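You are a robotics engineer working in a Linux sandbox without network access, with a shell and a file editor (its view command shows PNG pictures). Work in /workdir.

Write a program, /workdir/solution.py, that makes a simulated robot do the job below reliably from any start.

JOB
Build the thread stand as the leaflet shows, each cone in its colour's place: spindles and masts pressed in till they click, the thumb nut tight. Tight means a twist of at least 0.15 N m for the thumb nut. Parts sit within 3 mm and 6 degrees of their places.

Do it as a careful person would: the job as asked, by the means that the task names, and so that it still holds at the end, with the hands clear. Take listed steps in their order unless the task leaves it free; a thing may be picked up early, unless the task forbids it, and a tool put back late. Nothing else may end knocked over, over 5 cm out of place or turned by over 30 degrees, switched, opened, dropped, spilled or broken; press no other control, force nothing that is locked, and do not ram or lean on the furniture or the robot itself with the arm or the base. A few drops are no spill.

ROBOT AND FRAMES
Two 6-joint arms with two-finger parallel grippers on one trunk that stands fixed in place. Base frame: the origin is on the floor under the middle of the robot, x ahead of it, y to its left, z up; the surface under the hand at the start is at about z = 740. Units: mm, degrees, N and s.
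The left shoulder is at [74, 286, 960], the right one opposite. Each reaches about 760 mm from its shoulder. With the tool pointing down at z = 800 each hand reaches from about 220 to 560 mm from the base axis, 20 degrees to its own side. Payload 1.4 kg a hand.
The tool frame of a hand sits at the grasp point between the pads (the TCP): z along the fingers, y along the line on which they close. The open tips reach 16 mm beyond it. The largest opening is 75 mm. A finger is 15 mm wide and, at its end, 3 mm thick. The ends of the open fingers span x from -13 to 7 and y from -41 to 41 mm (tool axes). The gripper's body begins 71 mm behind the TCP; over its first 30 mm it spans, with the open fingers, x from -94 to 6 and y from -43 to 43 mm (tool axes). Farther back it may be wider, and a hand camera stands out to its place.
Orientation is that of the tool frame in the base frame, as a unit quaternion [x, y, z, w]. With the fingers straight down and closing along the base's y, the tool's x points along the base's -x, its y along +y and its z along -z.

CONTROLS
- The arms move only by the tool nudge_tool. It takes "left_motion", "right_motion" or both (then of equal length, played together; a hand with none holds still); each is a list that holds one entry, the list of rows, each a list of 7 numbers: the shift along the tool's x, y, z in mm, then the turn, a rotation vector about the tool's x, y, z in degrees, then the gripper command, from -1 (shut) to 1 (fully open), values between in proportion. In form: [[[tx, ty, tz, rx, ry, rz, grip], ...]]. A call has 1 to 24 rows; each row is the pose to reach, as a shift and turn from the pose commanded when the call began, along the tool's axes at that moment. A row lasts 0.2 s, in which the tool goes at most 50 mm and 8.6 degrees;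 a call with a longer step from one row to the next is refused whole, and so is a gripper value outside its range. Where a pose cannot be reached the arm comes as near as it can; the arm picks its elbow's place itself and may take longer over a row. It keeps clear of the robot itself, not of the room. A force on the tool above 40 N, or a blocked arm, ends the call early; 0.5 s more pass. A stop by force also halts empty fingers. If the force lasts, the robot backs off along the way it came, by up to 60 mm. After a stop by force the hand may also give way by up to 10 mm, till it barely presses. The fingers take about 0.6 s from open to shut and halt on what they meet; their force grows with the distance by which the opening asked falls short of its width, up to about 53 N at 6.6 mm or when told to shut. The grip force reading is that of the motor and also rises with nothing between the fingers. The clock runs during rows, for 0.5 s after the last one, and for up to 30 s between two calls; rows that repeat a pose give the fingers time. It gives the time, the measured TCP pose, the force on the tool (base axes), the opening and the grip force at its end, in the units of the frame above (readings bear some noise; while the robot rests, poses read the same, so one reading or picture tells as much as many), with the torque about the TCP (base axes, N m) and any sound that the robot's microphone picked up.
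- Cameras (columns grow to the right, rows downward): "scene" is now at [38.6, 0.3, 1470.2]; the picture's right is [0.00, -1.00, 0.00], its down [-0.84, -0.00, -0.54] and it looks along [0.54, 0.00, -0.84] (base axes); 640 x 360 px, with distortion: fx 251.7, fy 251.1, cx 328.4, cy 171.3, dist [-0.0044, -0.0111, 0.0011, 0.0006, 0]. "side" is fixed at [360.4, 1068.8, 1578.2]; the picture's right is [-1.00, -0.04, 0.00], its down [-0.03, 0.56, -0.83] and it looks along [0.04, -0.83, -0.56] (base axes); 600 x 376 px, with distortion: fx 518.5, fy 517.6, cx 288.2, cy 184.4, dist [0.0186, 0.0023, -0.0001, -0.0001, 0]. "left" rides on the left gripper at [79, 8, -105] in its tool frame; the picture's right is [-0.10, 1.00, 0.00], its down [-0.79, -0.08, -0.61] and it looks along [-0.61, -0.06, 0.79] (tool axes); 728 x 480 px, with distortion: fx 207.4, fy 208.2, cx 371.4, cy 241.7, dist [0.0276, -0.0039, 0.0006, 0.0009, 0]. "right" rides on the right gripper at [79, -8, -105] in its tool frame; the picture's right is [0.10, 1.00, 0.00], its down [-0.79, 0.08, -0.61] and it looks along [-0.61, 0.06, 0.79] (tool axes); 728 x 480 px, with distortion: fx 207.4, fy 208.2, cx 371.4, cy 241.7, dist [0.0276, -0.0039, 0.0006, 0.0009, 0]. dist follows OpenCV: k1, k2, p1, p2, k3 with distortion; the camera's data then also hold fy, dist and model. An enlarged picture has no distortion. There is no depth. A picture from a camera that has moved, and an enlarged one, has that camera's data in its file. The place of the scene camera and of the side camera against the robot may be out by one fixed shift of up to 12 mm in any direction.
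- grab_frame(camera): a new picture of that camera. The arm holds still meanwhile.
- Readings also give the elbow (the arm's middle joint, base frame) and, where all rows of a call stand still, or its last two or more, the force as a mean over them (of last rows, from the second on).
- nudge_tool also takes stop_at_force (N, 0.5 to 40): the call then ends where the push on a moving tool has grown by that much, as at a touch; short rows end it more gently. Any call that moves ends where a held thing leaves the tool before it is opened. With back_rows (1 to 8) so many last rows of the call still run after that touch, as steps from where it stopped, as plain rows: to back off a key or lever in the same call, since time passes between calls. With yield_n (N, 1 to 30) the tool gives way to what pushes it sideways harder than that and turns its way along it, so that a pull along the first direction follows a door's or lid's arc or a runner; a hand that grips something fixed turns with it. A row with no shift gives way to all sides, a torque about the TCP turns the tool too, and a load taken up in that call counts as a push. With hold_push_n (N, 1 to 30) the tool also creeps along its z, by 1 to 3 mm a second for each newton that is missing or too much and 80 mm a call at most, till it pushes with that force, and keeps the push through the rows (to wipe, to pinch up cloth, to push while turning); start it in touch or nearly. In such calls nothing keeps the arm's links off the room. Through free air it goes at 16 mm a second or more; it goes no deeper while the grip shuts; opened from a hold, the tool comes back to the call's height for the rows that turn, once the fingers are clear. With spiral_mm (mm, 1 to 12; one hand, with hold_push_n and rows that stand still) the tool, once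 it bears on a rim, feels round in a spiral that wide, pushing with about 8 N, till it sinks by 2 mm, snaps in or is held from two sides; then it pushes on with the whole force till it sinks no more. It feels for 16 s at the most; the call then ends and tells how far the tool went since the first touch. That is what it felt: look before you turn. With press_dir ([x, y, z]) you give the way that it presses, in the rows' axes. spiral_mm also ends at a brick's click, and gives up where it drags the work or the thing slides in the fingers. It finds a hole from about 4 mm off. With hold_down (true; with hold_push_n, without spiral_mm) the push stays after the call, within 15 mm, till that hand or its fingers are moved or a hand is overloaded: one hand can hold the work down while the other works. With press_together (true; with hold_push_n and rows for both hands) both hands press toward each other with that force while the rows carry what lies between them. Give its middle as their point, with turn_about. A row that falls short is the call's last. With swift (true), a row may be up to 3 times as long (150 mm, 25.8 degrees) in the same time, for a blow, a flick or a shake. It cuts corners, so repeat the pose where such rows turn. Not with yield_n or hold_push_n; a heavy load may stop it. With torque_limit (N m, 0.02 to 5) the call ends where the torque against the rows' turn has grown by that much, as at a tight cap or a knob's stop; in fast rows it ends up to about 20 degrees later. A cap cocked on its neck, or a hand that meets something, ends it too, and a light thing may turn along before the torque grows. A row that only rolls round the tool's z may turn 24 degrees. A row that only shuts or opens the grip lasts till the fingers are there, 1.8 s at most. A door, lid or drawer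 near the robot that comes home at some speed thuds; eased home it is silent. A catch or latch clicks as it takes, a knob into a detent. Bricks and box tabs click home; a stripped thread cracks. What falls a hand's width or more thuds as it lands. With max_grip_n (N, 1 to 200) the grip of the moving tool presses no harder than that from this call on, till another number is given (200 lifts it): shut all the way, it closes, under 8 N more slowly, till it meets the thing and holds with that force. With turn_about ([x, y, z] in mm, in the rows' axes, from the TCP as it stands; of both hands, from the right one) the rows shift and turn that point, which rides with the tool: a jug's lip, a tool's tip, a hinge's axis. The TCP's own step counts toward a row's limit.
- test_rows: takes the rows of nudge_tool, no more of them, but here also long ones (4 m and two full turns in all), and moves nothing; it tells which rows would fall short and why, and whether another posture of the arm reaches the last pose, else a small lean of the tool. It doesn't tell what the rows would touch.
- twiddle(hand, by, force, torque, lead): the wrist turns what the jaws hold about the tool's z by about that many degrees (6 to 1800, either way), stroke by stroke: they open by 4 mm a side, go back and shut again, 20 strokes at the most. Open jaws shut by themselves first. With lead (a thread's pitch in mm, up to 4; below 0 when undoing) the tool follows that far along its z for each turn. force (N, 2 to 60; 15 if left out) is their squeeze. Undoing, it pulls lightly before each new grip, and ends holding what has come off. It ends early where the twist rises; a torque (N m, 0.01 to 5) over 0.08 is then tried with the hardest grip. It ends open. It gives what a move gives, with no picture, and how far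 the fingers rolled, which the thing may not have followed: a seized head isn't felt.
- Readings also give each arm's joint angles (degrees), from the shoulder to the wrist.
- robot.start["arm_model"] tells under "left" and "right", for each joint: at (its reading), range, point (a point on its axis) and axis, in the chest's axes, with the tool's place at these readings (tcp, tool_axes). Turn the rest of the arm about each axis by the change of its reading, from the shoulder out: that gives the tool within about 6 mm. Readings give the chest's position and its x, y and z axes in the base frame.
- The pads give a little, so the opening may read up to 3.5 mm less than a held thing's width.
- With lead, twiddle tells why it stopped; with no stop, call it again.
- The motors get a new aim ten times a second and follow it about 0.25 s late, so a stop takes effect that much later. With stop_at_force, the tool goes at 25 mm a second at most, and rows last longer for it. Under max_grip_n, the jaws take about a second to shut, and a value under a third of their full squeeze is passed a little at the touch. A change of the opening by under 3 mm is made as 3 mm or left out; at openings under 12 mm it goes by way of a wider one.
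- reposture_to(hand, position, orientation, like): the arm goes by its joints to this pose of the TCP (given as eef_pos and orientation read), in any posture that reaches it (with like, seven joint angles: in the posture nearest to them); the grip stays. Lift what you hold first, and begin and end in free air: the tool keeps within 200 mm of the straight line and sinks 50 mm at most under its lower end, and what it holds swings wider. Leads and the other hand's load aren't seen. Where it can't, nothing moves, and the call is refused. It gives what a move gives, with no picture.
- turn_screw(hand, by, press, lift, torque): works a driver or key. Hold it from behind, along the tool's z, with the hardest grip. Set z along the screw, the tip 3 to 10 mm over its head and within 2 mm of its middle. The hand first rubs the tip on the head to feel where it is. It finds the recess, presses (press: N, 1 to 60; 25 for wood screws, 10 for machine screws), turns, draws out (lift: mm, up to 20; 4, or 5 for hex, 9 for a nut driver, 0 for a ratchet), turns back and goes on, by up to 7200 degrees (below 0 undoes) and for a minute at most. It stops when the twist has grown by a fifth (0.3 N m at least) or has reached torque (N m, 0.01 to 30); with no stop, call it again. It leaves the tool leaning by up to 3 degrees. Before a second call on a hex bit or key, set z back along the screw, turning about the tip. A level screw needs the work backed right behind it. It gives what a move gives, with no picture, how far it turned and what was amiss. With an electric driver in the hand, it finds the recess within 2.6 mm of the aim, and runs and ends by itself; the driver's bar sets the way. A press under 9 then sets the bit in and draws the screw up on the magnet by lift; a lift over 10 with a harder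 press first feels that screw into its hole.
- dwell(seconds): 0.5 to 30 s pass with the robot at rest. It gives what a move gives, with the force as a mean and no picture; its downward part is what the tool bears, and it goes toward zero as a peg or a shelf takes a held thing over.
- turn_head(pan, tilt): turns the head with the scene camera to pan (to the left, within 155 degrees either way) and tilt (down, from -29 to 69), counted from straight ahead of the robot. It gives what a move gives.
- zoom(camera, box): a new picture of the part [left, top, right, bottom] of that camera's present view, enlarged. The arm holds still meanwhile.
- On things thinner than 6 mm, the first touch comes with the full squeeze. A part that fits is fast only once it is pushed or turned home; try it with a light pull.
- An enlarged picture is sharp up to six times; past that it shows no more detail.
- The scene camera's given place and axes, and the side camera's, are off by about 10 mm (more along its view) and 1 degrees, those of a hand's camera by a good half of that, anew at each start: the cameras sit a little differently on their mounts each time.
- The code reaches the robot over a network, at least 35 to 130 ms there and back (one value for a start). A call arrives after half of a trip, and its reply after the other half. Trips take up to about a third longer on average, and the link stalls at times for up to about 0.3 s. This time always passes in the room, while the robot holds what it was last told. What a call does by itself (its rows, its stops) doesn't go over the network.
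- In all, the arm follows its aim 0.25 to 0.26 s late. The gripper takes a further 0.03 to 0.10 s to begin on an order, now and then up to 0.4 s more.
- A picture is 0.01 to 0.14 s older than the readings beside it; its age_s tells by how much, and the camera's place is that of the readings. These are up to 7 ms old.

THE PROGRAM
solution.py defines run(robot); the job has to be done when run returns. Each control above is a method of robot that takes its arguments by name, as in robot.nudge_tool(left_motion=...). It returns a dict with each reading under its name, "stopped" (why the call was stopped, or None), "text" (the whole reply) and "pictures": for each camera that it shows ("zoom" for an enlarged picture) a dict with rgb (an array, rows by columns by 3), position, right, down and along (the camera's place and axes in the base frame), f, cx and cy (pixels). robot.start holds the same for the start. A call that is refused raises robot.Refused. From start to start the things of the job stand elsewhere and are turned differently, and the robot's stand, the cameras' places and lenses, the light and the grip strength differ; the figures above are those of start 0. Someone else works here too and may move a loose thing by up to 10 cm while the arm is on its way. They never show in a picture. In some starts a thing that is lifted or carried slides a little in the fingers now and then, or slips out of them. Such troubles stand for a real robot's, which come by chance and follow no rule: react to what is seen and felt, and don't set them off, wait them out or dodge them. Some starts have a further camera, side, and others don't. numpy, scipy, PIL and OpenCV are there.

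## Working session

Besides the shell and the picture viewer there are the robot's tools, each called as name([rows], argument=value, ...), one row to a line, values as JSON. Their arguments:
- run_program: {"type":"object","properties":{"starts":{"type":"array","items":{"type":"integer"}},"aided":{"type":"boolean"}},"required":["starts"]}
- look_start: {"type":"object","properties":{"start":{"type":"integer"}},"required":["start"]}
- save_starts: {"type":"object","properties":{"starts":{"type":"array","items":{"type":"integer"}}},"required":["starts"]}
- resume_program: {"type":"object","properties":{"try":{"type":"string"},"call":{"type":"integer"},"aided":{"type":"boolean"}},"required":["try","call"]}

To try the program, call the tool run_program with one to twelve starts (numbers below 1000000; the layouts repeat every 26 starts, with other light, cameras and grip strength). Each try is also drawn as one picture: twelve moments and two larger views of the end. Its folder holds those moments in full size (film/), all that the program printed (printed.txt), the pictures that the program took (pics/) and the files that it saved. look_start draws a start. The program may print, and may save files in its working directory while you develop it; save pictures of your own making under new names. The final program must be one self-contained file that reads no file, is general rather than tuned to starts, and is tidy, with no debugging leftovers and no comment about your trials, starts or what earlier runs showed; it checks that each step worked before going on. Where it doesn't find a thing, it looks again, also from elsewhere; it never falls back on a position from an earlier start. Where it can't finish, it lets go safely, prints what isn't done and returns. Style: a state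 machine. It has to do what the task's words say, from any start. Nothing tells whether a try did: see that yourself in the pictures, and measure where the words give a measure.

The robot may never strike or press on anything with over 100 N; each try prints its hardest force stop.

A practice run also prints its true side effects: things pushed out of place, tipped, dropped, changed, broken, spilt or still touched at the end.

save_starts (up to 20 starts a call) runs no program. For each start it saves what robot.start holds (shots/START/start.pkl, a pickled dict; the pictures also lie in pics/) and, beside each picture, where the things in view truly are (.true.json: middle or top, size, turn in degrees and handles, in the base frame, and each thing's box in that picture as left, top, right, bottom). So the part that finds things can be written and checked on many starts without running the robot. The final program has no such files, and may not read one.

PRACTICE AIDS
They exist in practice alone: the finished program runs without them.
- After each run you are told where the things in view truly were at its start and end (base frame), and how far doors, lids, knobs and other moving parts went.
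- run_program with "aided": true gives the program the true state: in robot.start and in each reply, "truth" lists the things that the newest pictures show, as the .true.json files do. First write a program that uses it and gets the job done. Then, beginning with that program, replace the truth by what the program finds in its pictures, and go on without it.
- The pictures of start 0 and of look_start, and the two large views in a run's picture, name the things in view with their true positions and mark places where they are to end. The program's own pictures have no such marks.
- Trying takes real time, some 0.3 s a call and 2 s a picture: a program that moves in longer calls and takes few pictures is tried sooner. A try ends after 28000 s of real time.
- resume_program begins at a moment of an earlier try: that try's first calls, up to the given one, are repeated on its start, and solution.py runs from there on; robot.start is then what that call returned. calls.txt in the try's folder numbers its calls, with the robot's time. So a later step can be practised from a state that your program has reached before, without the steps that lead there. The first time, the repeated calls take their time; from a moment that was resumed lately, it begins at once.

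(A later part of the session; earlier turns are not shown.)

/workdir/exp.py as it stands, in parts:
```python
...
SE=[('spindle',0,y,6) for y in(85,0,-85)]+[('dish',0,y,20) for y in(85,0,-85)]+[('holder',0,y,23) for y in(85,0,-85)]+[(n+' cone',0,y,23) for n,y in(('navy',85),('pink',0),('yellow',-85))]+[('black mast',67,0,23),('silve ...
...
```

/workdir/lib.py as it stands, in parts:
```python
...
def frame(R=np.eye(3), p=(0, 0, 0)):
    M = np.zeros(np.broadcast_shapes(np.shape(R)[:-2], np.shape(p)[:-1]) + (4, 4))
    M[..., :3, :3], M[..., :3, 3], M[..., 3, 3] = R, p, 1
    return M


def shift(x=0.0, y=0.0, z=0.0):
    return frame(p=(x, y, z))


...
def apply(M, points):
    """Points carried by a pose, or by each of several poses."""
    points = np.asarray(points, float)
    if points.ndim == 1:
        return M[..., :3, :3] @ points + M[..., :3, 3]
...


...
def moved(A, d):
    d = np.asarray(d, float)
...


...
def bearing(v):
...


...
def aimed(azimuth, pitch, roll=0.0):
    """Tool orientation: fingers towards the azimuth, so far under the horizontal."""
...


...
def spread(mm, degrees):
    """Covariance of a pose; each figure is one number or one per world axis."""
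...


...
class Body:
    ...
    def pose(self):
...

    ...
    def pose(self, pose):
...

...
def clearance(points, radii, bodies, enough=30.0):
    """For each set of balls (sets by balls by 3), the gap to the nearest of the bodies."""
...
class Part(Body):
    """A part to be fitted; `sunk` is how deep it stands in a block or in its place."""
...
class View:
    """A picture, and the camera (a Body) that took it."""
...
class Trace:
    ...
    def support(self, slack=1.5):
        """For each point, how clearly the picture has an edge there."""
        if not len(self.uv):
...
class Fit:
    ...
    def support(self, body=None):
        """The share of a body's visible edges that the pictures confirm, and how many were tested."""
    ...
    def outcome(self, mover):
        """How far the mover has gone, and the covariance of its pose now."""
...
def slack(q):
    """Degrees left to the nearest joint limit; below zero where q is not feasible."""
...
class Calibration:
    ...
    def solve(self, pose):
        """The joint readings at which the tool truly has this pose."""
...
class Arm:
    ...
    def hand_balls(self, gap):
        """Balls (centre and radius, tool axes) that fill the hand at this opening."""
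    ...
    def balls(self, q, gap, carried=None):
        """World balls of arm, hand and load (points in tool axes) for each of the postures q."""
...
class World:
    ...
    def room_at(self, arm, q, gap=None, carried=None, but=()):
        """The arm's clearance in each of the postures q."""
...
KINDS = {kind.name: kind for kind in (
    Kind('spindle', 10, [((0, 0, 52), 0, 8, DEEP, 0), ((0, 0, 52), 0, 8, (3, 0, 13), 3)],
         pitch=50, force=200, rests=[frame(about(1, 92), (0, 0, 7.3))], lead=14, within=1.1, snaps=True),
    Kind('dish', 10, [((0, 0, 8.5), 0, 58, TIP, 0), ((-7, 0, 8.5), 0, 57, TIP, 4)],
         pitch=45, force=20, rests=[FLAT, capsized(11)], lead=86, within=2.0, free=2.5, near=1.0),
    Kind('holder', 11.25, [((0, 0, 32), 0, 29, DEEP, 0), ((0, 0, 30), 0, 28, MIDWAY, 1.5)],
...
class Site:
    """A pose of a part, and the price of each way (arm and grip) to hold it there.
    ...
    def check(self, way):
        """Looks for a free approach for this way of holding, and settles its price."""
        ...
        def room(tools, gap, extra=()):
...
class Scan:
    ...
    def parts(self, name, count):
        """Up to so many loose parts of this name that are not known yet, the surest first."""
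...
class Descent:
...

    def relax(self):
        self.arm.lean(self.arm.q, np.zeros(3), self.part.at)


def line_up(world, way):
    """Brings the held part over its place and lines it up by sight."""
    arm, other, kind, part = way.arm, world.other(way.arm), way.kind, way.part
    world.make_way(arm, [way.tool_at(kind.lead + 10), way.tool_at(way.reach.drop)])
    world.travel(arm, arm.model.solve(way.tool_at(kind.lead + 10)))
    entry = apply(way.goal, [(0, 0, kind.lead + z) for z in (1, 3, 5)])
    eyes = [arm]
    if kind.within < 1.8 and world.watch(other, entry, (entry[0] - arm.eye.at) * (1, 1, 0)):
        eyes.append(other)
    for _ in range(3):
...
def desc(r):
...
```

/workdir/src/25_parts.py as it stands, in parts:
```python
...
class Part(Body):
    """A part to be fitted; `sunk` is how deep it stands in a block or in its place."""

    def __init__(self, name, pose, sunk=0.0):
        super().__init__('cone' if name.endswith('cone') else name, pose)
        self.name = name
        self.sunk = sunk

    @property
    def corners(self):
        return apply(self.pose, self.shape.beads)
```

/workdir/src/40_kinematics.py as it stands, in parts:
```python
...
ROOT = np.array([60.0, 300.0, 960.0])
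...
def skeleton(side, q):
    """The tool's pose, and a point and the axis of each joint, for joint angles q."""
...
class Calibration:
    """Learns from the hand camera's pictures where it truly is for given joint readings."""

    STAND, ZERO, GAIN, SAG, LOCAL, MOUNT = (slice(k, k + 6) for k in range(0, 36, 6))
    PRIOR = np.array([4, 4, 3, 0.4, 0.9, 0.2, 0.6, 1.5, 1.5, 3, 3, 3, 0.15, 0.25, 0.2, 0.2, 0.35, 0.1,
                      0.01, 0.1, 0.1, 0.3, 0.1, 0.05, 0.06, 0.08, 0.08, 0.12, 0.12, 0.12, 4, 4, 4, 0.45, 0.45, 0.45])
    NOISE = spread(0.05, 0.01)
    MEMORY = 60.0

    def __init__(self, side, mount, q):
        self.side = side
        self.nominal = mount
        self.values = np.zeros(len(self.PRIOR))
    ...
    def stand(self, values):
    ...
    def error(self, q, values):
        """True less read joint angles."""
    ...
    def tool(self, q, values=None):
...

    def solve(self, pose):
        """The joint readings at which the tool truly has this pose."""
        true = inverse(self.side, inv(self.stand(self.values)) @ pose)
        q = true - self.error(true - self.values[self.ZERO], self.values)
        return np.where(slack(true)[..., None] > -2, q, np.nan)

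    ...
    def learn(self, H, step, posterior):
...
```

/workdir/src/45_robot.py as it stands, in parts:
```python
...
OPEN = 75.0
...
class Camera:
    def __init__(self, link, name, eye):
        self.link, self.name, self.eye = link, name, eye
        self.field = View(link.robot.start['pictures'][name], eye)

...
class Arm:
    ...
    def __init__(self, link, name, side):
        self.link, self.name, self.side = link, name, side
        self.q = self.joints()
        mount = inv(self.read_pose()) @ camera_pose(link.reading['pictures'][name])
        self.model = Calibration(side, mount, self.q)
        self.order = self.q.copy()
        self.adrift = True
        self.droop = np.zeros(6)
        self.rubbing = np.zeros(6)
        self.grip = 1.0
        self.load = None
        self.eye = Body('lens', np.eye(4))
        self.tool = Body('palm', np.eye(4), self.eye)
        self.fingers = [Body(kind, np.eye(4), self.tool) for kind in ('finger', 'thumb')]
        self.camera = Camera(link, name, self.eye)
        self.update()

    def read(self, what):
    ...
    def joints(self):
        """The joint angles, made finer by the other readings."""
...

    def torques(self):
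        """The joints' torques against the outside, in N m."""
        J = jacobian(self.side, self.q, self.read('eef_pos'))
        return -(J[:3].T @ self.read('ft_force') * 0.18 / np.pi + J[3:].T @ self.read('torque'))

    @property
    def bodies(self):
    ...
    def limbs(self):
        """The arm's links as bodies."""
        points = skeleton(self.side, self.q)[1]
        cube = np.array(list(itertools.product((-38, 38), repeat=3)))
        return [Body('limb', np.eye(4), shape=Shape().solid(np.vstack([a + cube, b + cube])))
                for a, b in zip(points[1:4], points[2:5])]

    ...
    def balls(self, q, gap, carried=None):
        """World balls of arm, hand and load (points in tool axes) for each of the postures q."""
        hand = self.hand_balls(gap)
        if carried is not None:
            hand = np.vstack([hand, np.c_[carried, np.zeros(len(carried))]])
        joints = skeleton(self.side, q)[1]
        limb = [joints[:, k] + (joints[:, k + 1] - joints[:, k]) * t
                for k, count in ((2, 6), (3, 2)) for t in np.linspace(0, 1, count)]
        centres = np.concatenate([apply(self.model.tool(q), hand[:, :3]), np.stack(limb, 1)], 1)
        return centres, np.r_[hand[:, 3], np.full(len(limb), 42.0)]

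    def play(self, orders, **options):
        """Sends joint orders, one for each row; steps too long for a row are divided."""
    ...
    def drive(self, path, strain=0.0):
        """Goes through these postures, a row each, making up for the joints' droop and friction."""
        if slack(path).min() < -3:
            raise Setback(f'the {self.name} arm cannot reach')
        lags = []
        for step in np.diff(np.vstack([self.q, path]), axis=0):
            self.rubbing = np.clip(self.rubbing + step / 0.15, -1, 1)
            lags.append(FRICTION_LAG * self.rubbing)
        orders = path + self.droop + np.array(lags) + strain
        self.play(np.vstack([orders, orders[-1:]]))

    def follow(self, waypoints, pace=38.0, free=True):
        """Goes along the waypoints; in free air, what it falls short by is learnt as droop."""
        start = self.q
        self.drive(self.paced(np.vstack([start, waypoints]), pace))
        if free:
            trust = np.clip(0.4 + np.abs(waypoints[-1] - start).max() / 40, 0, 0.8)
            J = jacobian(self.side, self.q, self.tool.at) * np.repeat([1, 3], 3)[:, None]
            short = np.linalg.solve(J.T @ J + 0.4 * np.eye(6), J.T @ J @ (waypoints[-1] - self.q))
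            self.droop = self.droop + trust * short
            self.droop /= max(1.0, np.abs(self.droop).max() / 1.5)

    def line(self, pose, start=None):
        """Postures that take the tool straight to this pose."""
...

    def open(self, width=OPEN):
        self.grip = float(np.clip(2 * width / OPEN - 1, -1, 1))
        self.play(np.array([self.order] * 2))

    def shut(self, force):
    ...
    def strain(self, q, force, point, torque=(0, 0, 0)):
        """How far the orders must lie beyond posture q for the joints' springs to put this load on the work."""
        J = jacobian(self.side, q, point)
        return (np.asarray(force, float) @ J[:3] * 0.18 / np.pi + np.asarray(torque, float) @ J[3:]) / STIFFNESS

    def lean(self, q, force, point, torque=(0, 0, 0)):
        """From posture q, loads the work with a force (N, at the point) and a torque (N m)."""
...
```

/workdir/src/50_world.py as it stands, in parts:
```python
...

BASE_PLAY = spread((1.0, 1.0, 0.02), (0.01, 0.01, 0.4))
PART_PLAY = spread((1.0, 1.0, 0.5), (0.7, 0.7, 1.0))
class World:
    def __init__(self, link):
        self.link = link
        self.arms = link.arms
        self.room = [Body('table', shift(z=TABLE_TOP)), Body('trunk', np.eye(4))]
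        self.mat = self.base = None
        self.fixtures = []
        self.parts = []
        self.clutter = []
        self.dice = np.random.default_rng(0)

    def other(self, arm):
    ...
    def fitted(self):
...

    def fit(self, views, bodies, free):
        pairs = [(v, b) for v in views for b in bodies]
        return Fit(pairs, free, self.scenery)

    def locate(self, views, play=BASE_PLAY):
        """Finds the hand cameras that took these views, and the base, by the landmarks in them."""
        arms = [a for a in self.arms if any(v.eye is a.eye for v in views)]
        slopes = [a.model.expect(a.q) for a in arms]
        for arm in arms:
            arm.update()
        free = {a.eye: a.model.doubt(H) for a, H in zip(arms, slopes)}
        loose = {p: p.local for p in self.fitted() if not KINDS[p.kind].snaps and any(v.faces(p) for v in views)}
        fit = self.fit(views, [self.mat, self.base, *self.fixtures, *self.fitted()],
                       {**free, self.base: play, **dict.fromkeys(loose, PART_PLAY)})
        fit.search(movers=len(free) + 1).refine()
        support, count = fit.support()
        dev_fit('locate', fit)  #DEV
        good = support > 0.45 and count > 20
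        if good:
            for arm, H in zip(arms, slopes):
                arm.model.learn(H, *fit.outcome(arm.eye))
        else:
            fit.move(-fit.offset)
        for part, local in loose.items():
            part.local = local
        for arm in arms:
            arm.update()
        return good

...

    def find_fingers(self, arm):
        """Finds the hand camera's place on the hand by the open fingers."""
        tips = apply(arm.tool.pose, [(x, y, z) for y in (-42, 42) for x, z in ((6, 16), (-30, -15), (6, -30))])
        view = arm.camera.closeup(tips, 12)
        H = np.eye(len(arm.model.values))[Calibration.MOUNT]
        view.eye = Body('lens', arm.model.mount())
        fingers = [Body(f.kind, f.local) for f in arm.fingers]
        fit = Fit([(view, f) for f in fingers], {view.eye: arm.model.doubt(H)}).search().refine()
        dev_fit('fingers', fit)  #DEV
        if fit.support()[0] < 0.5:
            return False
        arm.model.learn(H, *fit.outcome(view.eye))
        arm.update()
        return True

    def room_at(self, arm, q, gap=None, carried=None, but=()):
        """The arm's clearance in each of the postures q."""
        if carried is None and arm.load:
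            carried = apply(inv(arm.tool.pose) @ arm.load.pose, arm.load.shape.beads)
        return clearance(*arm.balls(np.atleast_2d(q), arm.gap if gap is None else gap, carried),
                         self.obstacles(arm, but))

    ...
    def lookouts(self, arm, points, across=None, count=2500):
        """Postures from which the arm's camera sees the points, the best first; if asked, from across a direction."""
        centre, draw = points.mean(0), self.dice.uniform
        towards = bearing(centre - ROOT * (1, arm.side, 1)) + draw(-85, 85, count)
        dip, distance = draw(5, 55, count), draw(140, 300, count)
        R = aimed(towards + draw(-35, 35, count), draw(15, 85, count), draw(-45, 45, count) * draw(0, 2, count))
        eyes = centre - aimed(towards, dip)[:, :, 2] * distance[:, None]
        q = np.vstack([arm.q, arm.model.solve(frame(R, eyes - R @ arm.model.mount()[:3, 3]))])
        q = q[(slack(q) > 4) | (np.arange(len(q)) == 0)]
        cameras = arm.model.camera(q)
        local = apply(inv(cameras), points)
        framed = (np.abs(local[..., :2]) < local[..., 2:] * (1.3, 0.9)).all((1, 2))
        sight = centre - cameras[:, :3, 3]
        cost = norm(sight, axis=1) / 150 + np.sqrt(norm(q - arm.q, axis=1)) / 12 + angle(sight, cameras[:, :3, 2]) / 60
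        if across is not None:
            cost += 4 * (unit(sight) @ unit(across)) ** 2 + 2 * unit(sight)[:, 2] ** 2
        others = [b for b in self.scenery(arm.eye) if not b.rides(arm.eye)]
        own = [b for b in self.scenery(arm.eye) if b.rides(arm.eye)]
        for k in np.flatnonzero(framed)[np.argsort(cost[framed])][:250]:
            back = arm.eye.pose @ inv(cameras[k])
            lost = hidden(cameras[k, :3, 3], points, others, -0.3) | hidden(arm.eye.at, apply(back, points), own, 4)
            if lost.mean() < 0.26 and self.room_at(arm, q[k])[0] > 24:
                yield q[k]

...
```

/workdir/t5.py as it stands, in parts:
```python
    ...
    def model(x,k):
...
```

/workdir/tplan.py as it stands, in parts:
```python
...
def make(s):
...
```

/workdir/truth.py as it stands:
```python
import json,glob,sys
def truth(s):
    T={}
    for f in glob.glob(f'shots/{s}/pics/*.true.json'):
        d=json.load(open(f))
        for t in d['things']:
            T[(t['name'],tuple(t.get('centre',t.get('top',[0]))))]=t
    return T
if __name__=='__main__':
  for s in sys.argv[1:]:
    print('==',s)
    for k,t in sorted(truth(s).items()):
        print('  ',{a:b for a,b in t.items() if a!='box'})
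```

```bash
cd /workdir && cat > t16.py <<'E'
from tplan import *
from exp import SE
import lib
def tools(seat,az,pitch,h):
    R=aimed(az,pitch);return seat@frame(R,np.array([0,0,10.5+h])-R@np.array([1,0,6.]))
for bx,by in ((500,-100),(500,-50),(550,-50),(550,0),(550,50),(510,0),(525,-25)):
    w=make(0);w.parts=[];w.fixtures=[];w.base.pose=shift(bx,by,749)
    print('==',bx,by)
    for name,*s in SE:
        p=Part(name,shift(*s));kind=KINDS[p.kind]
        if name in('black mast','silver mast','guide','collar','nut'):
            site=Site(w,p,w.base.pose@shift(*s),kind.lead,kind.drop)
            for way in range(len(site.price)):
                if np.isfinite(site.price[way]): site.check(way)
            rs=sorted([r for r in site.reaches.values() if r],key=lambda r:r.price)
            print(' ',name,' | '.join(desc(r)+f' q3={r.arm.model.solve(moved(r.tool,site.rise))[2]:.0f}' for r in rs[:4]))
        if name!='nut': p.parent=w.base;w.parts.append(p)
    seat=w.base.pose@shift(67,0,269);az=np.arange(-90,100,2.5)
    for arm in w.arms:
      o=[]
      for pitch in (5,10,15,20,25,30,35,40):
        ok=np.ones(len(az),bool)
        for h in (0,6):
            q=arm.model.solve(tools(seat,az,pitch,h));ok&=(slack(q)>2)&(np.nan_to_num(q[:,2])>28)
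            if ok.any(): ok[ok]=w.room_at(arm,q[ok],33,but=[p for p in w.parts if p.kind in('silver mast','collar','nut')])>3
        if ok.any(): o.append(f'{pitch}:{az[ok].min():.0f}..{az[ok].max():.0f}({ok.sum()*2.5:.0f})')
      print('  ',arm.name,' '.join(o))
E
python3 t16.py
```

```text
== 500 -100
  black mast r p42 az0 d0 $0.8 q3=87 | r p50 az0 d0 $0.8 q3=75 | r p34 az0 d0 $0.9 q3=97 | r p57 az0 d0 $1.0 q3=60
  silver mast r p27 az0 d0 $1.1 q3=100 | r p20 az0 d0 $1.4 q3=108 | l p27 az0 d0 $1.6 q3=44 | r p27 az0 d0 $1.8 q3=96
  guide r p45 az0 d0 $1.7 q3=61 | r p45 az0 d0 $1.8 q3=48 | r p52 az0 d0 $1.9 q3=39 | r p38 az0 d0 $1.9 q3=76
  collar r p38 az20 d0 $1.6 q3=73 | r p45 az30 d0 $1.7 q3=55 | r p30 az20 d0 $1.7 q3=86 | r p22 az20 d0 $1.9 q3=98
  nut r p38 az20 d0 $0.8 q3=72 | r p45 az20 d0 $0.9 q3=54 | r p30 az20 d0 $1.0 q3=85 | l p30 az-40 d0 $1.3 q3=41
   left 5:-90..20(92) 10:-90..15(82) 15:-85..10(80) 20:-80..2(70) 25:-72..-5(60) 30:-62..-15(40)
   right 5:-40..85(108) 10:-45..90(122) 15:-45..88(118) 20:-42..85(115) 25:-40..82(112) 30:-38..80(110) 35:-32..75(110) 40:-28..70(100)
== 500 -50
  black mast r p42 az0 d0 $0.9 q3=77 | r p50 az0 d0 $0.9 q3=64 | r p34 az0 d0 $1.0 q3=88 | l p34 az0 d0 $1.1 q3=61
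  silver mast r p27 az0 d0 $1.2 q3=91 | l p27 az0 d0 $1.4 q3=66 | r p20 az0 d0 $1.5 q3=100 | l p20 az0 d0 $1.7 q3=77
  guide r p45 az0 d0 $1.8 q3=47 | r p38 az0 d0 $2.0 q3=66 | r p30 az0 d0 $2.0 q3=71 | r p38 az0 d0 $2.0 q3=54
  collar r p38 az30 d0 $1.7 q3=65 | r p30 az20 d0 $1.7 q3=80 | r p45 az30 d0 $1.8 q3=44 | l p30 az-30 d0 $1.8 q3=60
  nut r p38 az30 d0 $0.9 q3=64 | r p45 az30 d0 $1.0 q3=42 | r p30 az30 d0 $1.0 q3=79 | l p30 az-30 d0 $1.1 q3=59
   left 5:-90..30(102) 10:-90..25(92) 15:-90..20(95) 20:-85..15(88) 25:-80..10(82) 30:-72..2(68) 35:-62..-8(58) 40:-38..-30(10)
   right 5:-38..90(110) 10:-40..92(120) 15:-38..90(112) 20:-35..88(110) 25:-32..85(108) 30:-28..80(100) 35:-22..75(100) 40:-15..68(85)
== 550 -50
  black mast r p42 az0 d0 $0.9 q3=57 | r p34 az0 d0 $0.9 q3=72 | r p27 az0 d0 $1.1 q3=83 | r p50 az0 d0 $1.3 q3=34
  silver mast r p27 az0 d0 $1.1 q3=77 | l p27 az0 d0 $1.5 q3=45 | r p20 az0 d0 $1.5 q3=86 | l p20 az0 d0 $1.7 q3=61
  guide r p30 az0 d0 $2.0 q3=51 | r p38 az0 d0 $2.1 q3=45 | r p22 az0 d0 $2.4 q3=68 | r p30 az0 d0 $2.5 q3=65
  collar r p30 az20 d0 $1.8 q3=63 | r p38 az30 d0 $1.9 q3=40 | r p22 az20 d0 $2.0 q3=77 | l p22 az-20 d0 $2.1 q3=54
  nut r p30 az20 d0 $1.1 q3=61 | r p38 az20 d0 $1.1 q3=38 | r p22 az30 d0 $1.3 q3=76 | l p22 az-30 d0 $1.4 q3=55
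   left 5:-88..22(92) 10:-82..18(78) 15:-78..12(75) 20:-70..5(62) 25:-60..-2(50) 30:-42..-18(28)
   right 5:-40..88(110) 10:-38..85(110) 15:-32..80(98) 20:-28..75(90) 25:-22..70(82) 30:-15..65(72) 35:-8..55(65) 40:10..38(30)
== 550 0
  black mast l p34 az0 d0 $1.0 q3=58 | r p34 az0 d0 $1.0 q3=58 | l p42 az0 d0 $1.2 q3=38 | r p42 az0 d0 $1.2 q3=38
  silver mast l p27 az0 d0 $1.2 q3=64 | r p27 az0 d0 $1.2 q3=64 | l p20 az0 d0 $1.6 q3=75 | r p20 az0 d0 $1.6 q3=75
  guide l p22 az0 d0 $2.6 q3=54 | r p22 az0 d0 $2.6 q3=54 | l p30 az0 d0 $2.7 q3=49 | r p30 az0 d0 $2.7 q3=49
  collar l p30 az-30 d0 $1.9 q3=52 | r p30 az30 d0 $1.9 q3=52 | l p22 az-20 d0 $2.0 q3=68 | r p22 az20 d0 $2.0 q3=68
  nut l p30 az-30 d0 $1.1 q3=50 | r p30 az30 d0 $1.1 q3=50 | r p22 az30 d0 $1.3 q3=68 | l p22 az-30 d0 $1.3 q3=68
   left 5:-90..32(105) 10:-85..28(90) 15:-80..22(88) 20:-75..18(80) 25:-68..12(72) 30:-60..2(55) 35:-45..-12(35)
   right 5:-32..90(105) 10:-28..85(100) 15:-22..80(88) 20:-18..75(80) 25:-12..68(70) 30:-2..60(55) 35:12..45(35)
== 550 50
  black mast l p42 az0 d0 $0.9 q3=57 | l p34 az0 d0 $0.9 q3=72 | l p27 az0 d0 $1.1 q3=83 | l p50 az0 d0 $1.3 q3=34
  silver mast l p27 az0 d0 $1.1 q3=77 | r p27 az0 d0 $1.5 q3=45 | l p20 az0 d0 $1.5 q3=86 | r p20 az0 d0 $1.7 q3=61
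  guide l p30 az0 d0 $2.0 q3=51 | l p38 az0 d0 $2.1 q3=45 | l p22 az0 d0 $2.4 q3=68 | l p30 az0 d0 $2.5 q3=65
  collar l p30 az-20 d0 $1.8 q3=63 | l p38 az-30 d0 $1.9 q3=40 | l p22 az-20 d0 $2.0 q3=77 | r p22 az20 d0 $2.1 q3=54
  nut l p30 az-20 d0 $1.1 q3=61 | l p38 az-20 d0 $1.1 q3=38 | l p22 az-30 d0 $1.3 q3=76 | r p22 az30 d0 $1.4 q3=55
   left 5:-88..40(110) 10:-85..38(100) 15:-80..32(98) 20:-75..28(90) 25:-70..22(85) 30:-65..15(72) 35:-55..8(65) 40:-38..-10(30)
   right 5:-22..88(92) 10:-18..82(88) 15:-12..78(75) 20:-5..70(62) 25:2..60(48) 30:18..42(28)
== 510 0
  black mast l p42 az0 d0 $1.0 q3=60 | r p42 az0 d0 $1.0 q3=60 | l p34 az0 d0 $1.0 q3=73 | r p34 az0 d0 $1.0 q3=73
  silver mast l p27 az0 d0 $1.3 q3=78 | r p27 az0 d0 $1.3 q3=78 | l p20 az0 d0 $1.6 q3=87 | r p20 az0 d0 $1.6 q3=87
  guide l p30 az0 d0 $2.1 q3=53 | r p30 az0 d0 $2.1 q3=53 | l p38 az0 d0 $2.2 q3=45 | r p38 az0 d0 $2.2 q3=45
  collar l p38 az-30 d0 $1.7 q3=49 | r p38 az30 d0 $1.7 q3=49 | r p30 az30 d0 $1.8 q3=68 | l p30 az-30 d0 $1.8 q3=68
  nut r p38 az30 d0 $1.0 q3=48 | l p38 az-30 d0 $1.0 q3=48 | r p30 az30 d0 $1.0 q3=67 | l p30 az-30 d0 $1.0 q3=67
   left 5:-90..35(108) 10:-90..32(100) 15:-90..28(102) 20:-85..25(98) 25:-80..20(92) 30:-75..15(82) 35:-68..8(78) 40:-55..-5(52)
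   right 5:-35..95(112) 10:-32..92(112) 15:-28..90(102) 20:-25..85(98) 25:-20..80(90) 30:-15..75(82) 35:-8..68(78) 40:5..55(52)
== 525 -25
  black mast r p42 az0 d0 $0.9 q3=62 | r p34 az0 d0 $1.0 q3=75 | l p34 az0 d0 $1.1 q3=60 | r p50 az0 d0 $1.1 q3=42
  silver mast r p27 az0 d0 $1.2 q3=79 | l p27 az0 d0 $1.3 q3=66 | r p20 az0 d0 $1.5 q3=89 | l p20 az0 d0 $1.6 q3=77
  guide r p30 az0 d0 $2.1 q3=55 | r p38 az0 d0 $2.1 q3=48 | r p22 az0 d0 $2.5 q3=71 | r p30 az0 d0 $2.6 q3=67
  collar r p38 az30 d0 $1.8 q3=49 | r p30 az20 d0 $1.8 q3=67 | l p30 az-30 d0 $1.8 q3=57 | r p22 az20 d0 $2.0 q3=81
  nut r p38 az30 d0 $1.0 q3=47 | r p30 az30 d0 $1.0 q3=67 | l p30 az-30 d0 $1.1 q3=55 | r p22 az30 d0 $1.3 q3=80
   left 5:-90..32(105) 10:-90..28(95) 15:-85..22(92) 20:-80..18(85) 25:-75..12(80) 30:-68..2(62) 35:-55..-8(50)
   right 5:-38..92(112) 10:-35..90(112) 15:-30..85(100) 20:-28..82(98) 25:-22..78(90) 30:-18..72(82) 35:-10..62(75) 40:2..52(52)
```

```bash
cd /workdir && ls runs | tr '\n' ' '; for k in 018 019 020; do echo "---- $k"; cat runs/${k}_start0/solution.py | tail -32; grep "^\[" runs/${k}_start0/printed.txt | grep -v fit | cut -c1-170 | head -14; done
```

```text
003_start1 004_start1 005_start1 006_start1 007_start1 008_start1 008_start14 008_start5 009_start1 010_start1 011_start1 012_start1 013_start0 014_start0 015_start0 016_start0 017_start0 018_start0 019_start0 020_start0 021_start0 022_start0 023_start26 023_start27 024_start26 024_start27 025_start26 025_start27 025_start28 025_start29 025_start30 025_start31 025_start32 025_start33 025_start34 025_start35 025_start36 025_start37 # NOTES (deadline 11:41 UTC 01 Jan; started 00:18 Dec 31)
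---- 018
import sys
sys.path.insert(0,'/workdir')
from exp import *
def run(robot):
  try:
    w=dev_load(robot,'a17');r=w.r;arm=r.arm;other=w.other(arm);nut=arm.load
    seat=shift(67,0,269)
    way=Descent(w,seat,r)
    az=np.arange(-90,90,2.5)
    T=np.array([turned(way.tool_at(12),EZ*a,way.goal[:3,3]) for a in az]);q=arm.model.solve(T)
    ok=slack(q)>1;room=np.full(len(az),-9.);room[ok]=w.room_at(arm,q[ok],but=[p for p in w.parts if p.kind in('silver mast','collar')])
    say(az[ok],room[ok])
    good=az[ok&(room>3)];hi,lo=good.max(),good.min()
    r.tool=turned(r.tool,EZ*hi,way.goal[:3,3])
    line_up(w,way)
    def look(t):
        pts=apply(way.goal,[(0,0,-8),(0,0,30)]);v=other.camera.closeup(pts,15);say('look',t,change(way.goal,nut.pose),arm.read('ft_force'),arm.read('torque'),arm.gap)
    arm.glide(way.tool_at(11),3.0,free=False);look('glided')
    way.circle(0,2);look('circled')
    way.relax();dev_save(w,'a18')
    n=int((hi-lo)/7.5)+1
    h=way.height
    way.push(np.full(n,h),1.5,None,np.linspace(0,lo-hi,n+1)[1:]);look('turned')
    way.relax();look('relaxed')
    arm.open(33);look('open')
    w.hi,w.lo=hi,lo;dev_save(w,'a19')
  finally: dev_end()
[407] [-37.5 -35.  -32.5 -30.  -27.5 -25.  -22.5 -20.  -17.5 -15.  -12.5 -10.   -7.5  -5.   -2.5   0.    2.5   5.    7.5  10.   12.5  15.   17.5  20.   22.5  25.   27.5  
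[407] END pics 0 real 83 cpu 0
---- 019
import sys
sys.path.insert(0,'/workdir')
from exp import *
def run(robot):
  try:
    w=dev_load(robot,'a17');r=w.r;arm=r.arm;other=w.other(arm);nut=arm.load
    seat=shift(67,0,269)
    way=Descent(w,seat,r)
    az=np.arange(-90,90,2.5)
    T=np.array([turned(way.tool_at(12),EZ*a,way.goal[:3,3]) for a in az]);q=arm.model.solve(T)
    ok=(slack(q)>1)&(slack(arm.model.solve(moved(T,EZ*13)))>1);room=np.full(len(az),-9.);room[ok]=w.room_at(arm,q[ok],but=[p for p in w.parts if p.kind in('silver mast','collar')])
    say(az[ok],room[ok])
    good=az[ok&(room>3)];hi,lo=good.max(),good.min()
    r.tool=turned(r.tool,EZ*hi,way.goal[:3,3])
    line_up(w,way)
    def look(t):
        pts=apply(way.goal,[(0,0,-8),(0,0,30)]);v=other.camera.closeup(pts,15);say('look',t,change(way.goal,nut.pose),arm.read('ft_force'),arm.read('torque'),arm.gap)
    arm.glide(way.tool_at(11),3.0,free=False);look('glided')
    way.circle(0,2);look('circled')
    way.relax();dev_save(w,'a18')
    n=int((hi-lo)/7.5)+1
    h=way.height
    way.push(np.full(n,h),1.5,None,np.linspace(0,lo-hi,n+1)[1:]);look('turned')
    way.relax();look('relaxed')
    arm.open(33);look('open')
    w.hi,w.lo=hi,lo;dev_save(w,'a19')
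  finally: dev_end()
[407] [-32.5 -30.  -27.5 -25.  -22.5 -20.  -17.5 -15.  -12.5 -10.   -7.5  -5.   -2.5   0.    2.5   5.    7.5  10.   12.5  15.   17.5  20.   22.5  25.   27.5  30.   32.5  
[415] aligned [-0.92  0.72 -6.24 -0.99  1.42  0.15] [-0.24 -0.05  6.76 -0.07  1.   28.04]
[417] look glided [-0.28 -0.42  7.16 -0.1   0.81 27.74] [2.3 0.1 0.4] [-0.04 -0.02  0.03] 22.4
[418] push 1.5 7.2 2.0 [ 0.67  0.03  5.88  0.1   0.46 27.98] [-3.  -0.1  1. ]
[419] look circled [ 0.67  0.03  5.88  0.1   0.46 27.98] [-3.  -0.1  1. ] [-0.02 -0.18  0.02] 22.3
[420] CHECKPOINT a18 time 845.7 real 59
[421] push 1.5 6.7 0.0 [ -0.67   1.25   6.08   0.02   0.32 -39.8 ] [2.  1.6 3.6]
[422] look turned [ -0.67   1.25   6.08   0.02   0.32 -39.8 ] [2.  1.6 3.6] [0.08 0.05 0.11] 22.3
[424] look relaxed [ -0.92   1.63   6.31  -0.02   0.49 -39.91] [-0.7 -1.6 -1.7] [ 0.03 -0.08  0.07] 22.3
[426] look open [ -1.99   0.81   3.04  -0.51   0.77 -39.91] [1.2 0.4 1. ] [-0.01  0.   -0.02] 33.3
[426] CHECKPOINT a19 time 851.3 real 80
[426] END pics 6 real 80 cpu 1
---- 020
import sys
sys.path.insert(0,'/workdir')
from exp import *
def run(robot):
  try:
    w=dev_load(robot,'a19');r=w.r;arm=r.arm;other=w.other(arm);nut=arm.load
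    arm.droop=np.array([0,-.3,-.3,0,0,0.])
    way=Descent(w,shift(67,0,269),r);pivot=way.goal[:3,3]
    T0=way.tool_at(4.5);T0=turned(T0,EZ*(w.lo-w.hi),pivot)
    def arc(a,b,dz=0): return arm.model.solve(np.array([moved(turned(T0,EZ*t,pivot),EZ*dz) for t in np.linspace(a,b,int(abs(b-a)/7.5)+2)[1:]]))
    def tr():
        arm.camera.closeup(apply(way.goal,[(0,0,-8),(0,0,30)]),15)
        say('TRUTH',[(t['name'],t['centre'],t['yaw'],t['tilt'],t['foot_top_z']) for t in DEV['truth'] if t['name'] in('thumb nut','cone stand base','thread guide')])
    tr()
    for k in range(30):
        arm.drive(arc(0,60,-k*0.1));a=change(way.goal,nut.pose)
        arm.shut(10);g=arm.gap;t0=arm.read('torque')
        arm.drive(arc(60,0,-k*0.1));b=change(way.goal,nut.pose)
        say(k,a[:3],b[:3],round(a[5]-b[5],1),g,arm.gap,t0,arm.read('torque'),arm.read('ft_force'),w.link.reading['time'])
        arm.open(33)
        if k%3==0: tr()
        if k%5==4: dev_save(w,f'n{k}')
  finally: dev_end()
[427] TRUTH [('thread guide', [535.0, -100.0, 1000.0], -91.0, 4, [989.0, 1012.0]), ('thumb nut', [567.0, -100.0, 1031.0], -123.0, 0, [1024.0, 1038.0]), ('cone stand base'
[430] 0 [-0.96 -0.27  8.62] [-3.69  1.78  6.18] 59.2 24.1 22.6 [-0.05  0.02 -0.02] [-0.04 -0.03  0.07] [-6.3 -3.7 -4.8] 858.3
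[432] TRUTH [('thread guide', [535.0, -100.0, 1000.0], -91.0, 4, [989.0, 1012.0]), ('thumb nut', [567.0, -100.0, 1031.0], -168.0, 0, [1024.0, 1038.0]), ('cone stand base'
[435] 1 [-0.93 -0.13  7.33] [-4.24  1.64  5.22] 59.5 24.2 22.7 [-0.07 -0.02 -0.06] [-0.07  0.    0.04] [-1.5 -0.6 -1.5] 866.9
[439] 2 [-0.08 -0.67  7.67] [-3.57  1.64  5.51] 59.5 24.0 22.8 [ 0.04 -0.07 -0.07] [-0.04  0.02  0.06] [-1.2 -1.7  0.1] 874.9
[443] 3 [-1.38 -0.29  8.  ] [-3.41  1.23  7.72] 59.5 24.2 22.6 [-0.01 -0.03 -0.07] [-0.03  0.07  0.04] [5.1 2.6 4.1] 882.8
[445] TRUTH [('thread guide', [535.0, -100.0, 1000.0], -91.0, 4, [989.0, 1012.0]), ('thumb nut', [567.0, -100.0, 1030.0], 57.0, 0, [1023.0, 1037.0]), ('cone stand base', 
[448] 4 [-0.83 -0.65  7.97] [-3.25  1.34  5.11] 59.4 24.0 22.8 [ 0.03 -0.05  0.  ] [-0.04 -0.04  0.04] [-1.2 -0.6  0.8] 891.3
[449] CHECKPOINT n4 time 892.4 real 156
[452] 5 [-0.78 -0.44  6.94] [-2.66  0.56  5.67] 59.6 24.0 22.7 [ 0.02  0.04 -0.03] [-0.06  0.05  0.04] [-6.3 -2.6 -2.3] 899.3
[456] 6 [-0.53 -0.01  6.52] [-3.38  1.3   4.92] 59.4 24.0 22.8 [-0.05  0.   -0.03] [0.   0.02 0.05] [-1.6 -1.3 -1.1] 907.6
[458] TRUTH [('thread guide', [535.0, -100.0, 1000.0], -91.0, 4, [989.0, 1012.0]), ('thumb nut', [567.0, -100.0, 1030.0], -77.0, 0, [1023.0, 1037.0]), ('cone stand base',
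[461] 7 [-0.91 -0.05  7.8 ] [-2.64  1.31  5.96] 59.4 23.9 22.7 [-0.02  0.02 -0.09] [0.   0.05 0.02] [-1.8 -1.6 -2. ] 915.7
[465] 8 [-0.35 -0.05  6.71] [-3.36  1.38  4.96] 59.3 24.1 22.8 [ 0.02 -0.01  0.  ] [-0.03 -0.02  0.07] [-1.7 -0.1 -0.7] 923.7
```

```bash
cd /workdir && cat > t17.py <<'E'
from tplan import *
w=make(19);arm=w.arms[0]
for s in (13,19,11,17,22,10,25):
    w=make(s)
    print(s,w.mat.at,[(p.name,p.at.round(),round(min(norm((p.at-ROOT*(1,k,1))[:2]) for k in(1,-1)))) for p in w.parts if min(norm((p.at-ROOT*(1,k,1))[:2]) for k in(1,-1))>670])
w=make(19);arm=w.arms[1]
floors=[w.room[0],w.mat]
for roll in (0,20,40,60,90,-40,-90):
  o=[]
  for pitch in (20,25,30,35,40,45):
    R=aimed(0,pitch,roll);hb=arm.hand_balls(0);low=(hb[:,:3]@R.T)[:,2]-hb[:,3];fb=hb[:,2]>10
    k=np.flatnonzero(fb)[np.argmin(low[fb])];tip=R@hb[k,:3]-EZ*hb[k,3]
    r=np.arange(600,800.);T=frame(R,np.c_[r+60,r*0-300,r*0+747]-tip);q=arm.model.solve(T);ok=slack(q)>0
    if ok.any():
        j=np.flatnonzero(ok)[-1];o.append(f'{pitch}:{r[j]:.0f}/{clearance(*arm.balls(q[j:j+1],0),floors)[0]:.0f}')
  print(roll,' '.join(o))
E
python3 t17.py
```

```text
13 [484.2 -99.8 749. ] [('dish', array([778., 240., 740.]), 721)]
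19 [534.2 -49.8 749. ] [('dish', array([787., 347., 740.]), 729)]
11 [534.2 -49.8 749. ] [('dish', array([744., 217., 740.]), 689)]
17 [484.2 -49.8 749. ] [('dish', array([749., 260., 740.]), 690)]
22 [534.2   0.2 749. ] [('dish', array([753., 338., 740.]), 694)]
10 [534.2 -49.8 749. ] [('holder', array([755., 266., 740.]), 696)]
25 [534.2 -49.8 749. ] [('holder', array([760., 314., 740.]), 700)]
0 20:751/-43 25:741/-30 30:729/-21 35:714/-13 40:698/-0 45:680/7
20 20:751/-41 25:742/-28 30:730/-23 35:715/-12 40:699/1 45:681/7
40 20:752/-31 25:744/-20 30:733/-15 35:719/-2 40:704/7 45:687/7
60 20:754/-22 25:747/-10 30:737/2 35:725/7 40:711/7 45:695/7
90 20:757/-3 25:753/5 30:746/7 35:737/7 40:725/7 45:711/7
-40 20:752/-20 25:744/-15 30:733/-3 35:719/7 40:704/7 45:687/7
-90 20:757/-3 25:753/5 30:746/7 35:737/7 40:725/7 45:711/7
```

```bash
cd /workdir && grep -h "fingers" runs/025_start*/say.txt | cut -c1-90 | awk '{print $5}' | tr '\n' ' '; echo; grep -h "fingers" runs/025_start33/say.txt; head -5 runs/025_start33/calls.txt; cat runs/025_start33/say.txt | tail -9 | cut -c1-150; du -sh runs tmp; df -h /workdir | tail -1; grep -h "TEXT" runs/01[3-7]_start0/printed.txt | cut -c1-220 | sed 's/^\[[0-9]*\]//' | sort | uniq -c | sort -rn | head
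```

```text
0.86/126 0.91/134 0.85/134 0.94/136 0.88/121 0.93/126 0.87/134 0.87/132 0.80/137 0.92/132 0.86/123 0.89/128 0.85/135 0.95/135 0.87/131 0.56/118 0.85/127 0.76/140 0.84/141 0.83/133 0.82/128 0.87/128 0.83/134 0.92/135 
[25] fit1 fingers sup 0.87/131 lens[0.4 0.3 -1.2 -0.4 -0.7 0.1]
[33] fit5 fingers sup 0.56/118 lens[-8.3 -1.0 10.4 -0.1 -0.1 0.1]
1 1.2 s turn_head
2 3.8 s nudge_tool
3 4.7 s reposture_to
4 6.1 s nudge_tool
5 8.7 s nudge_tool
[25] fit1 fingers sup 0.87/131 lens[0.4 0.3 -1.2 -0.4 -0.7 0.1]
[27] fit2 locate sup 0.84/398 lens[0.6 5.4 0.8 2.0 -1.8 -3.9] base[-1.1 0.4 -0.0 0.0 -0.0 0.0]
[29] fit3 locate sup 0.79/282 lens[0.2 0.3 0.1 0.4 -0.4 0.3] base[0.6 0.2 -0.0 -0.0 0.0 -0.2]
[31] fit4 locate sup 0.96/280 lens[0.0 -0.4 -0.7 -0.0 0.2 -0.2] base[-0.4 -0.2 -0.0 0.0 -0.0 0.2]
[33] fit5 fingers sup 0.56/118 lens[-8.3 -1.0 10.4 -0.1 -0.1 0.1]
[35] fit6 locate sup 0.83/401 lens[0.7 2.3 5.5 -0.8 -2.4 -0.6] base[-0.7 -0.2 -0.0 -0.0 0.0 -0.2]
[37] fit7 locate sup 0.90/220 lens[-1.1 0.6 -0.0 0.1 0.5 -0.1] base[0.1 0.0 -0.0 -0.0 -0.0 -0.1]
[39] fit8 locate sup 0.82/312 lens[-1.1 -3.1 -2.3 -0.3 0.1 0.2] base[0.3 -0.6 -0.0 -0.0 0.0 0.0]
[40] END pics 25 real 38 cpu 2
978M	runs
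338M	tmp
/dev/vda        252G  3.0G   79G   4% /
      5  TEXT nudge_tool heard: snap
```

```bash
cd /workdir
python3 - <<'E'
def sub(f,a,b,n=1):
    s=open(f).read();assert s.count(a)>=1,(f,a);open(f,'w').write(s.replace(a,b) if n==0 else s.replace(a,b,n))
f='src/40_kinematics.py'
sub(f,"PRIOR = np.array([4, 4, 3, 0.4, 0.9, 0.2, 0.6,","PRIOR = np.array([11, 11, 4, 0.4, 0.9, 0.9, 0.6,")
sub(f,"""    def solve(self, pose):
        \"\"\"The joint readings""","""    def joints(self, q):
        return apply(self.stand(self.values), skeleton(self.side, q + self.error(q, self.values))[1])

    def jacobian(self, q, point):
        return jacobian(self.side, q + self.error(q, self.values), apply(inv(self.stand(self.values)), point))

    def solve(self, pose):
        \"\"\"The joint readings""")
f='src/45_robot.py'
sub(f,'''    def torques(self):
        """The joints' torques against the outside, in N m."""
        J = jacobian(self.side, self.q, self.read('eef_pos'))
        return -(J[:3].T @ self.read('ft_force') * 0.18 / np.pi + J[3:].T @ self.read('torque'))

''','''    @property
    def root(self):
        return self.model.joints(self.q)[0]

''')
sub(f,"points = skeleton(self.side, self.q)[1]\n        cube","points = self.model.joints(self.q)\n        cube")
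sub(f,"joints = skeleton(self.side, q)[1]","joints = self.model.joints(q)")
sub(f,"J = jacobian(self.side, self.q, self.tool.at) *","J = self.model.jacobian(self.q, self.tool.at) *")
sub(f,"J = jacobian(self.side, q, point)\n        return (np","J = self.model.jacobian(q, point)\n        return (np")
sub(f,"        self.load = None\n","        self.load = None\n        self.way_out = None\n")
sub(f,"""        self.field = View(link.robot.start['pictures'][name], eye)""","""        self.field = View(link.reading['pictures'][name], eye)""")
sub(f,"""    def open(self, width=OPEN):
        self.grip = float(np.clip(2 * width / OPEN - 1, -1, 1))
        self.play(np.array([self.order] * 2))
""","""    def set_gap(self, width):
        \"\"\"The fingers go to this opening with the next motion.\"\"\"
        self.grip = float(np.clip(2 * width / OPEN - 1, -1, 1))

    def open(self, width=OPEN):
        self.set_gap(width)
        self.play(np.array([self.order] * 2))
""")
sub(f,"""        self.play(np.vstack([orders, orders[-1:]]))
""","""        self.play(np.vstack([orders, orders[-1:]]))
""")
open(f,'a').write('''
    def relax(self):
        """Takes the load off whatever the hand touches."""
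        self.lean(self.q, np.zeros(3), self.tool.at)

    def withdraw(self):
        """Leaves the narrow place that the hand is in."""
        if self.way_out is not None:
            pose, self.way_out = self.way_out, None
            path = self.line(pose)
            if (slack(path) > -3).any():
                self.follow(path[slack(path) > -3], 8.0 if self.load else 16.0, free=not self.load)
''')
f='src/50_world.py'
s=open(f).read()
a=s.index("    def find_fingers(self, arm):");b=s.index("    def room_at(")
s=s[:a]+s[b:]
s=s.replace("""        self.mat = self.base = None
""","""        self.head = self.mat = self.base = None
""")
s=s.replace("""        self.clutter = []
        self.dice""","""        self.clutter = []
        self.phantoms = []
        self.dice""")
s=s.replace("""    def fit(self, views, bodies, free):""","""    def loose(self, name=None):
        return [p for p in self.parts if p.parent is None and name in (None, p.name)]

    def landmarks(self):
        return [b for b in (self.mat, self.base, *self.fixtures, *self.fitted()) if b]

    def fit(self, views, bodies, free):""")
s=s.replace("""        fit = self.fit(views, [self.mat, self.base, *self.fixtures, *self.fitted()],
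                       {**free, self.base: play, **dict.fromkeys(loose, PART_PLAY)})""","""        fit = self.fit(views, self.landmarks(), {**free, self.base: play, **dict.fromkeys(loose, PART_PLAY)})""")
s=s.replace("""BASE_PLAY = spread((1.0, 1.0, 0.02), (0.01, 0.01, 0.4))""","""BASE_STILL = spread((0.4, 0.4, 0.01), (0.01, 0.01, 0.15))
BASE_PUSHED = spread((2.5, 2.5, 0.01), (0.01, 0.01, 1.5))""")
s=s.replace("def locate(self, views, play=BASE_PLAY):","def locate(self, views):")
s=s.replace("self.base: play,","self.base: self.base_play,")
s=s.replace("""        self.phantoms = []
""","""        self.phantoms = []
        self.base_play = BASE_PUSHED
""")
s=s.replace("""                arm.model.learn(H, *fit.outcome(arm.eye))
        else:""","""                arm.model.learn(H, *fit.outcome(arm.eye))
            if fit.support(self.base)[1] > 60:
                self.base_play = BASE_STILL
        else:""")
s=s.replace("bearing(centre - ROOT * (1, arm.side, 1))","bearing(centre - arm.root)")
open(f,'w').write(s)
E
grep -n "class Part" -A14 src/25_parts.py | head -20
```

```text
117:class Part(Body):
118-    """A part to be fitted; `sunk` is how deep it stands in a block or in its place."""
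119-
120-    def __init__(self, name, pose, sunk=0.0):
121-        super().__init__('cone' if name.endswith('cone') else name, pose)
122-        self.name = name
123-        self.sunk = sunk
124-
125-    @property
126-    def corners(self):
127-        return apply(self.pose, self.shape.beads)
```

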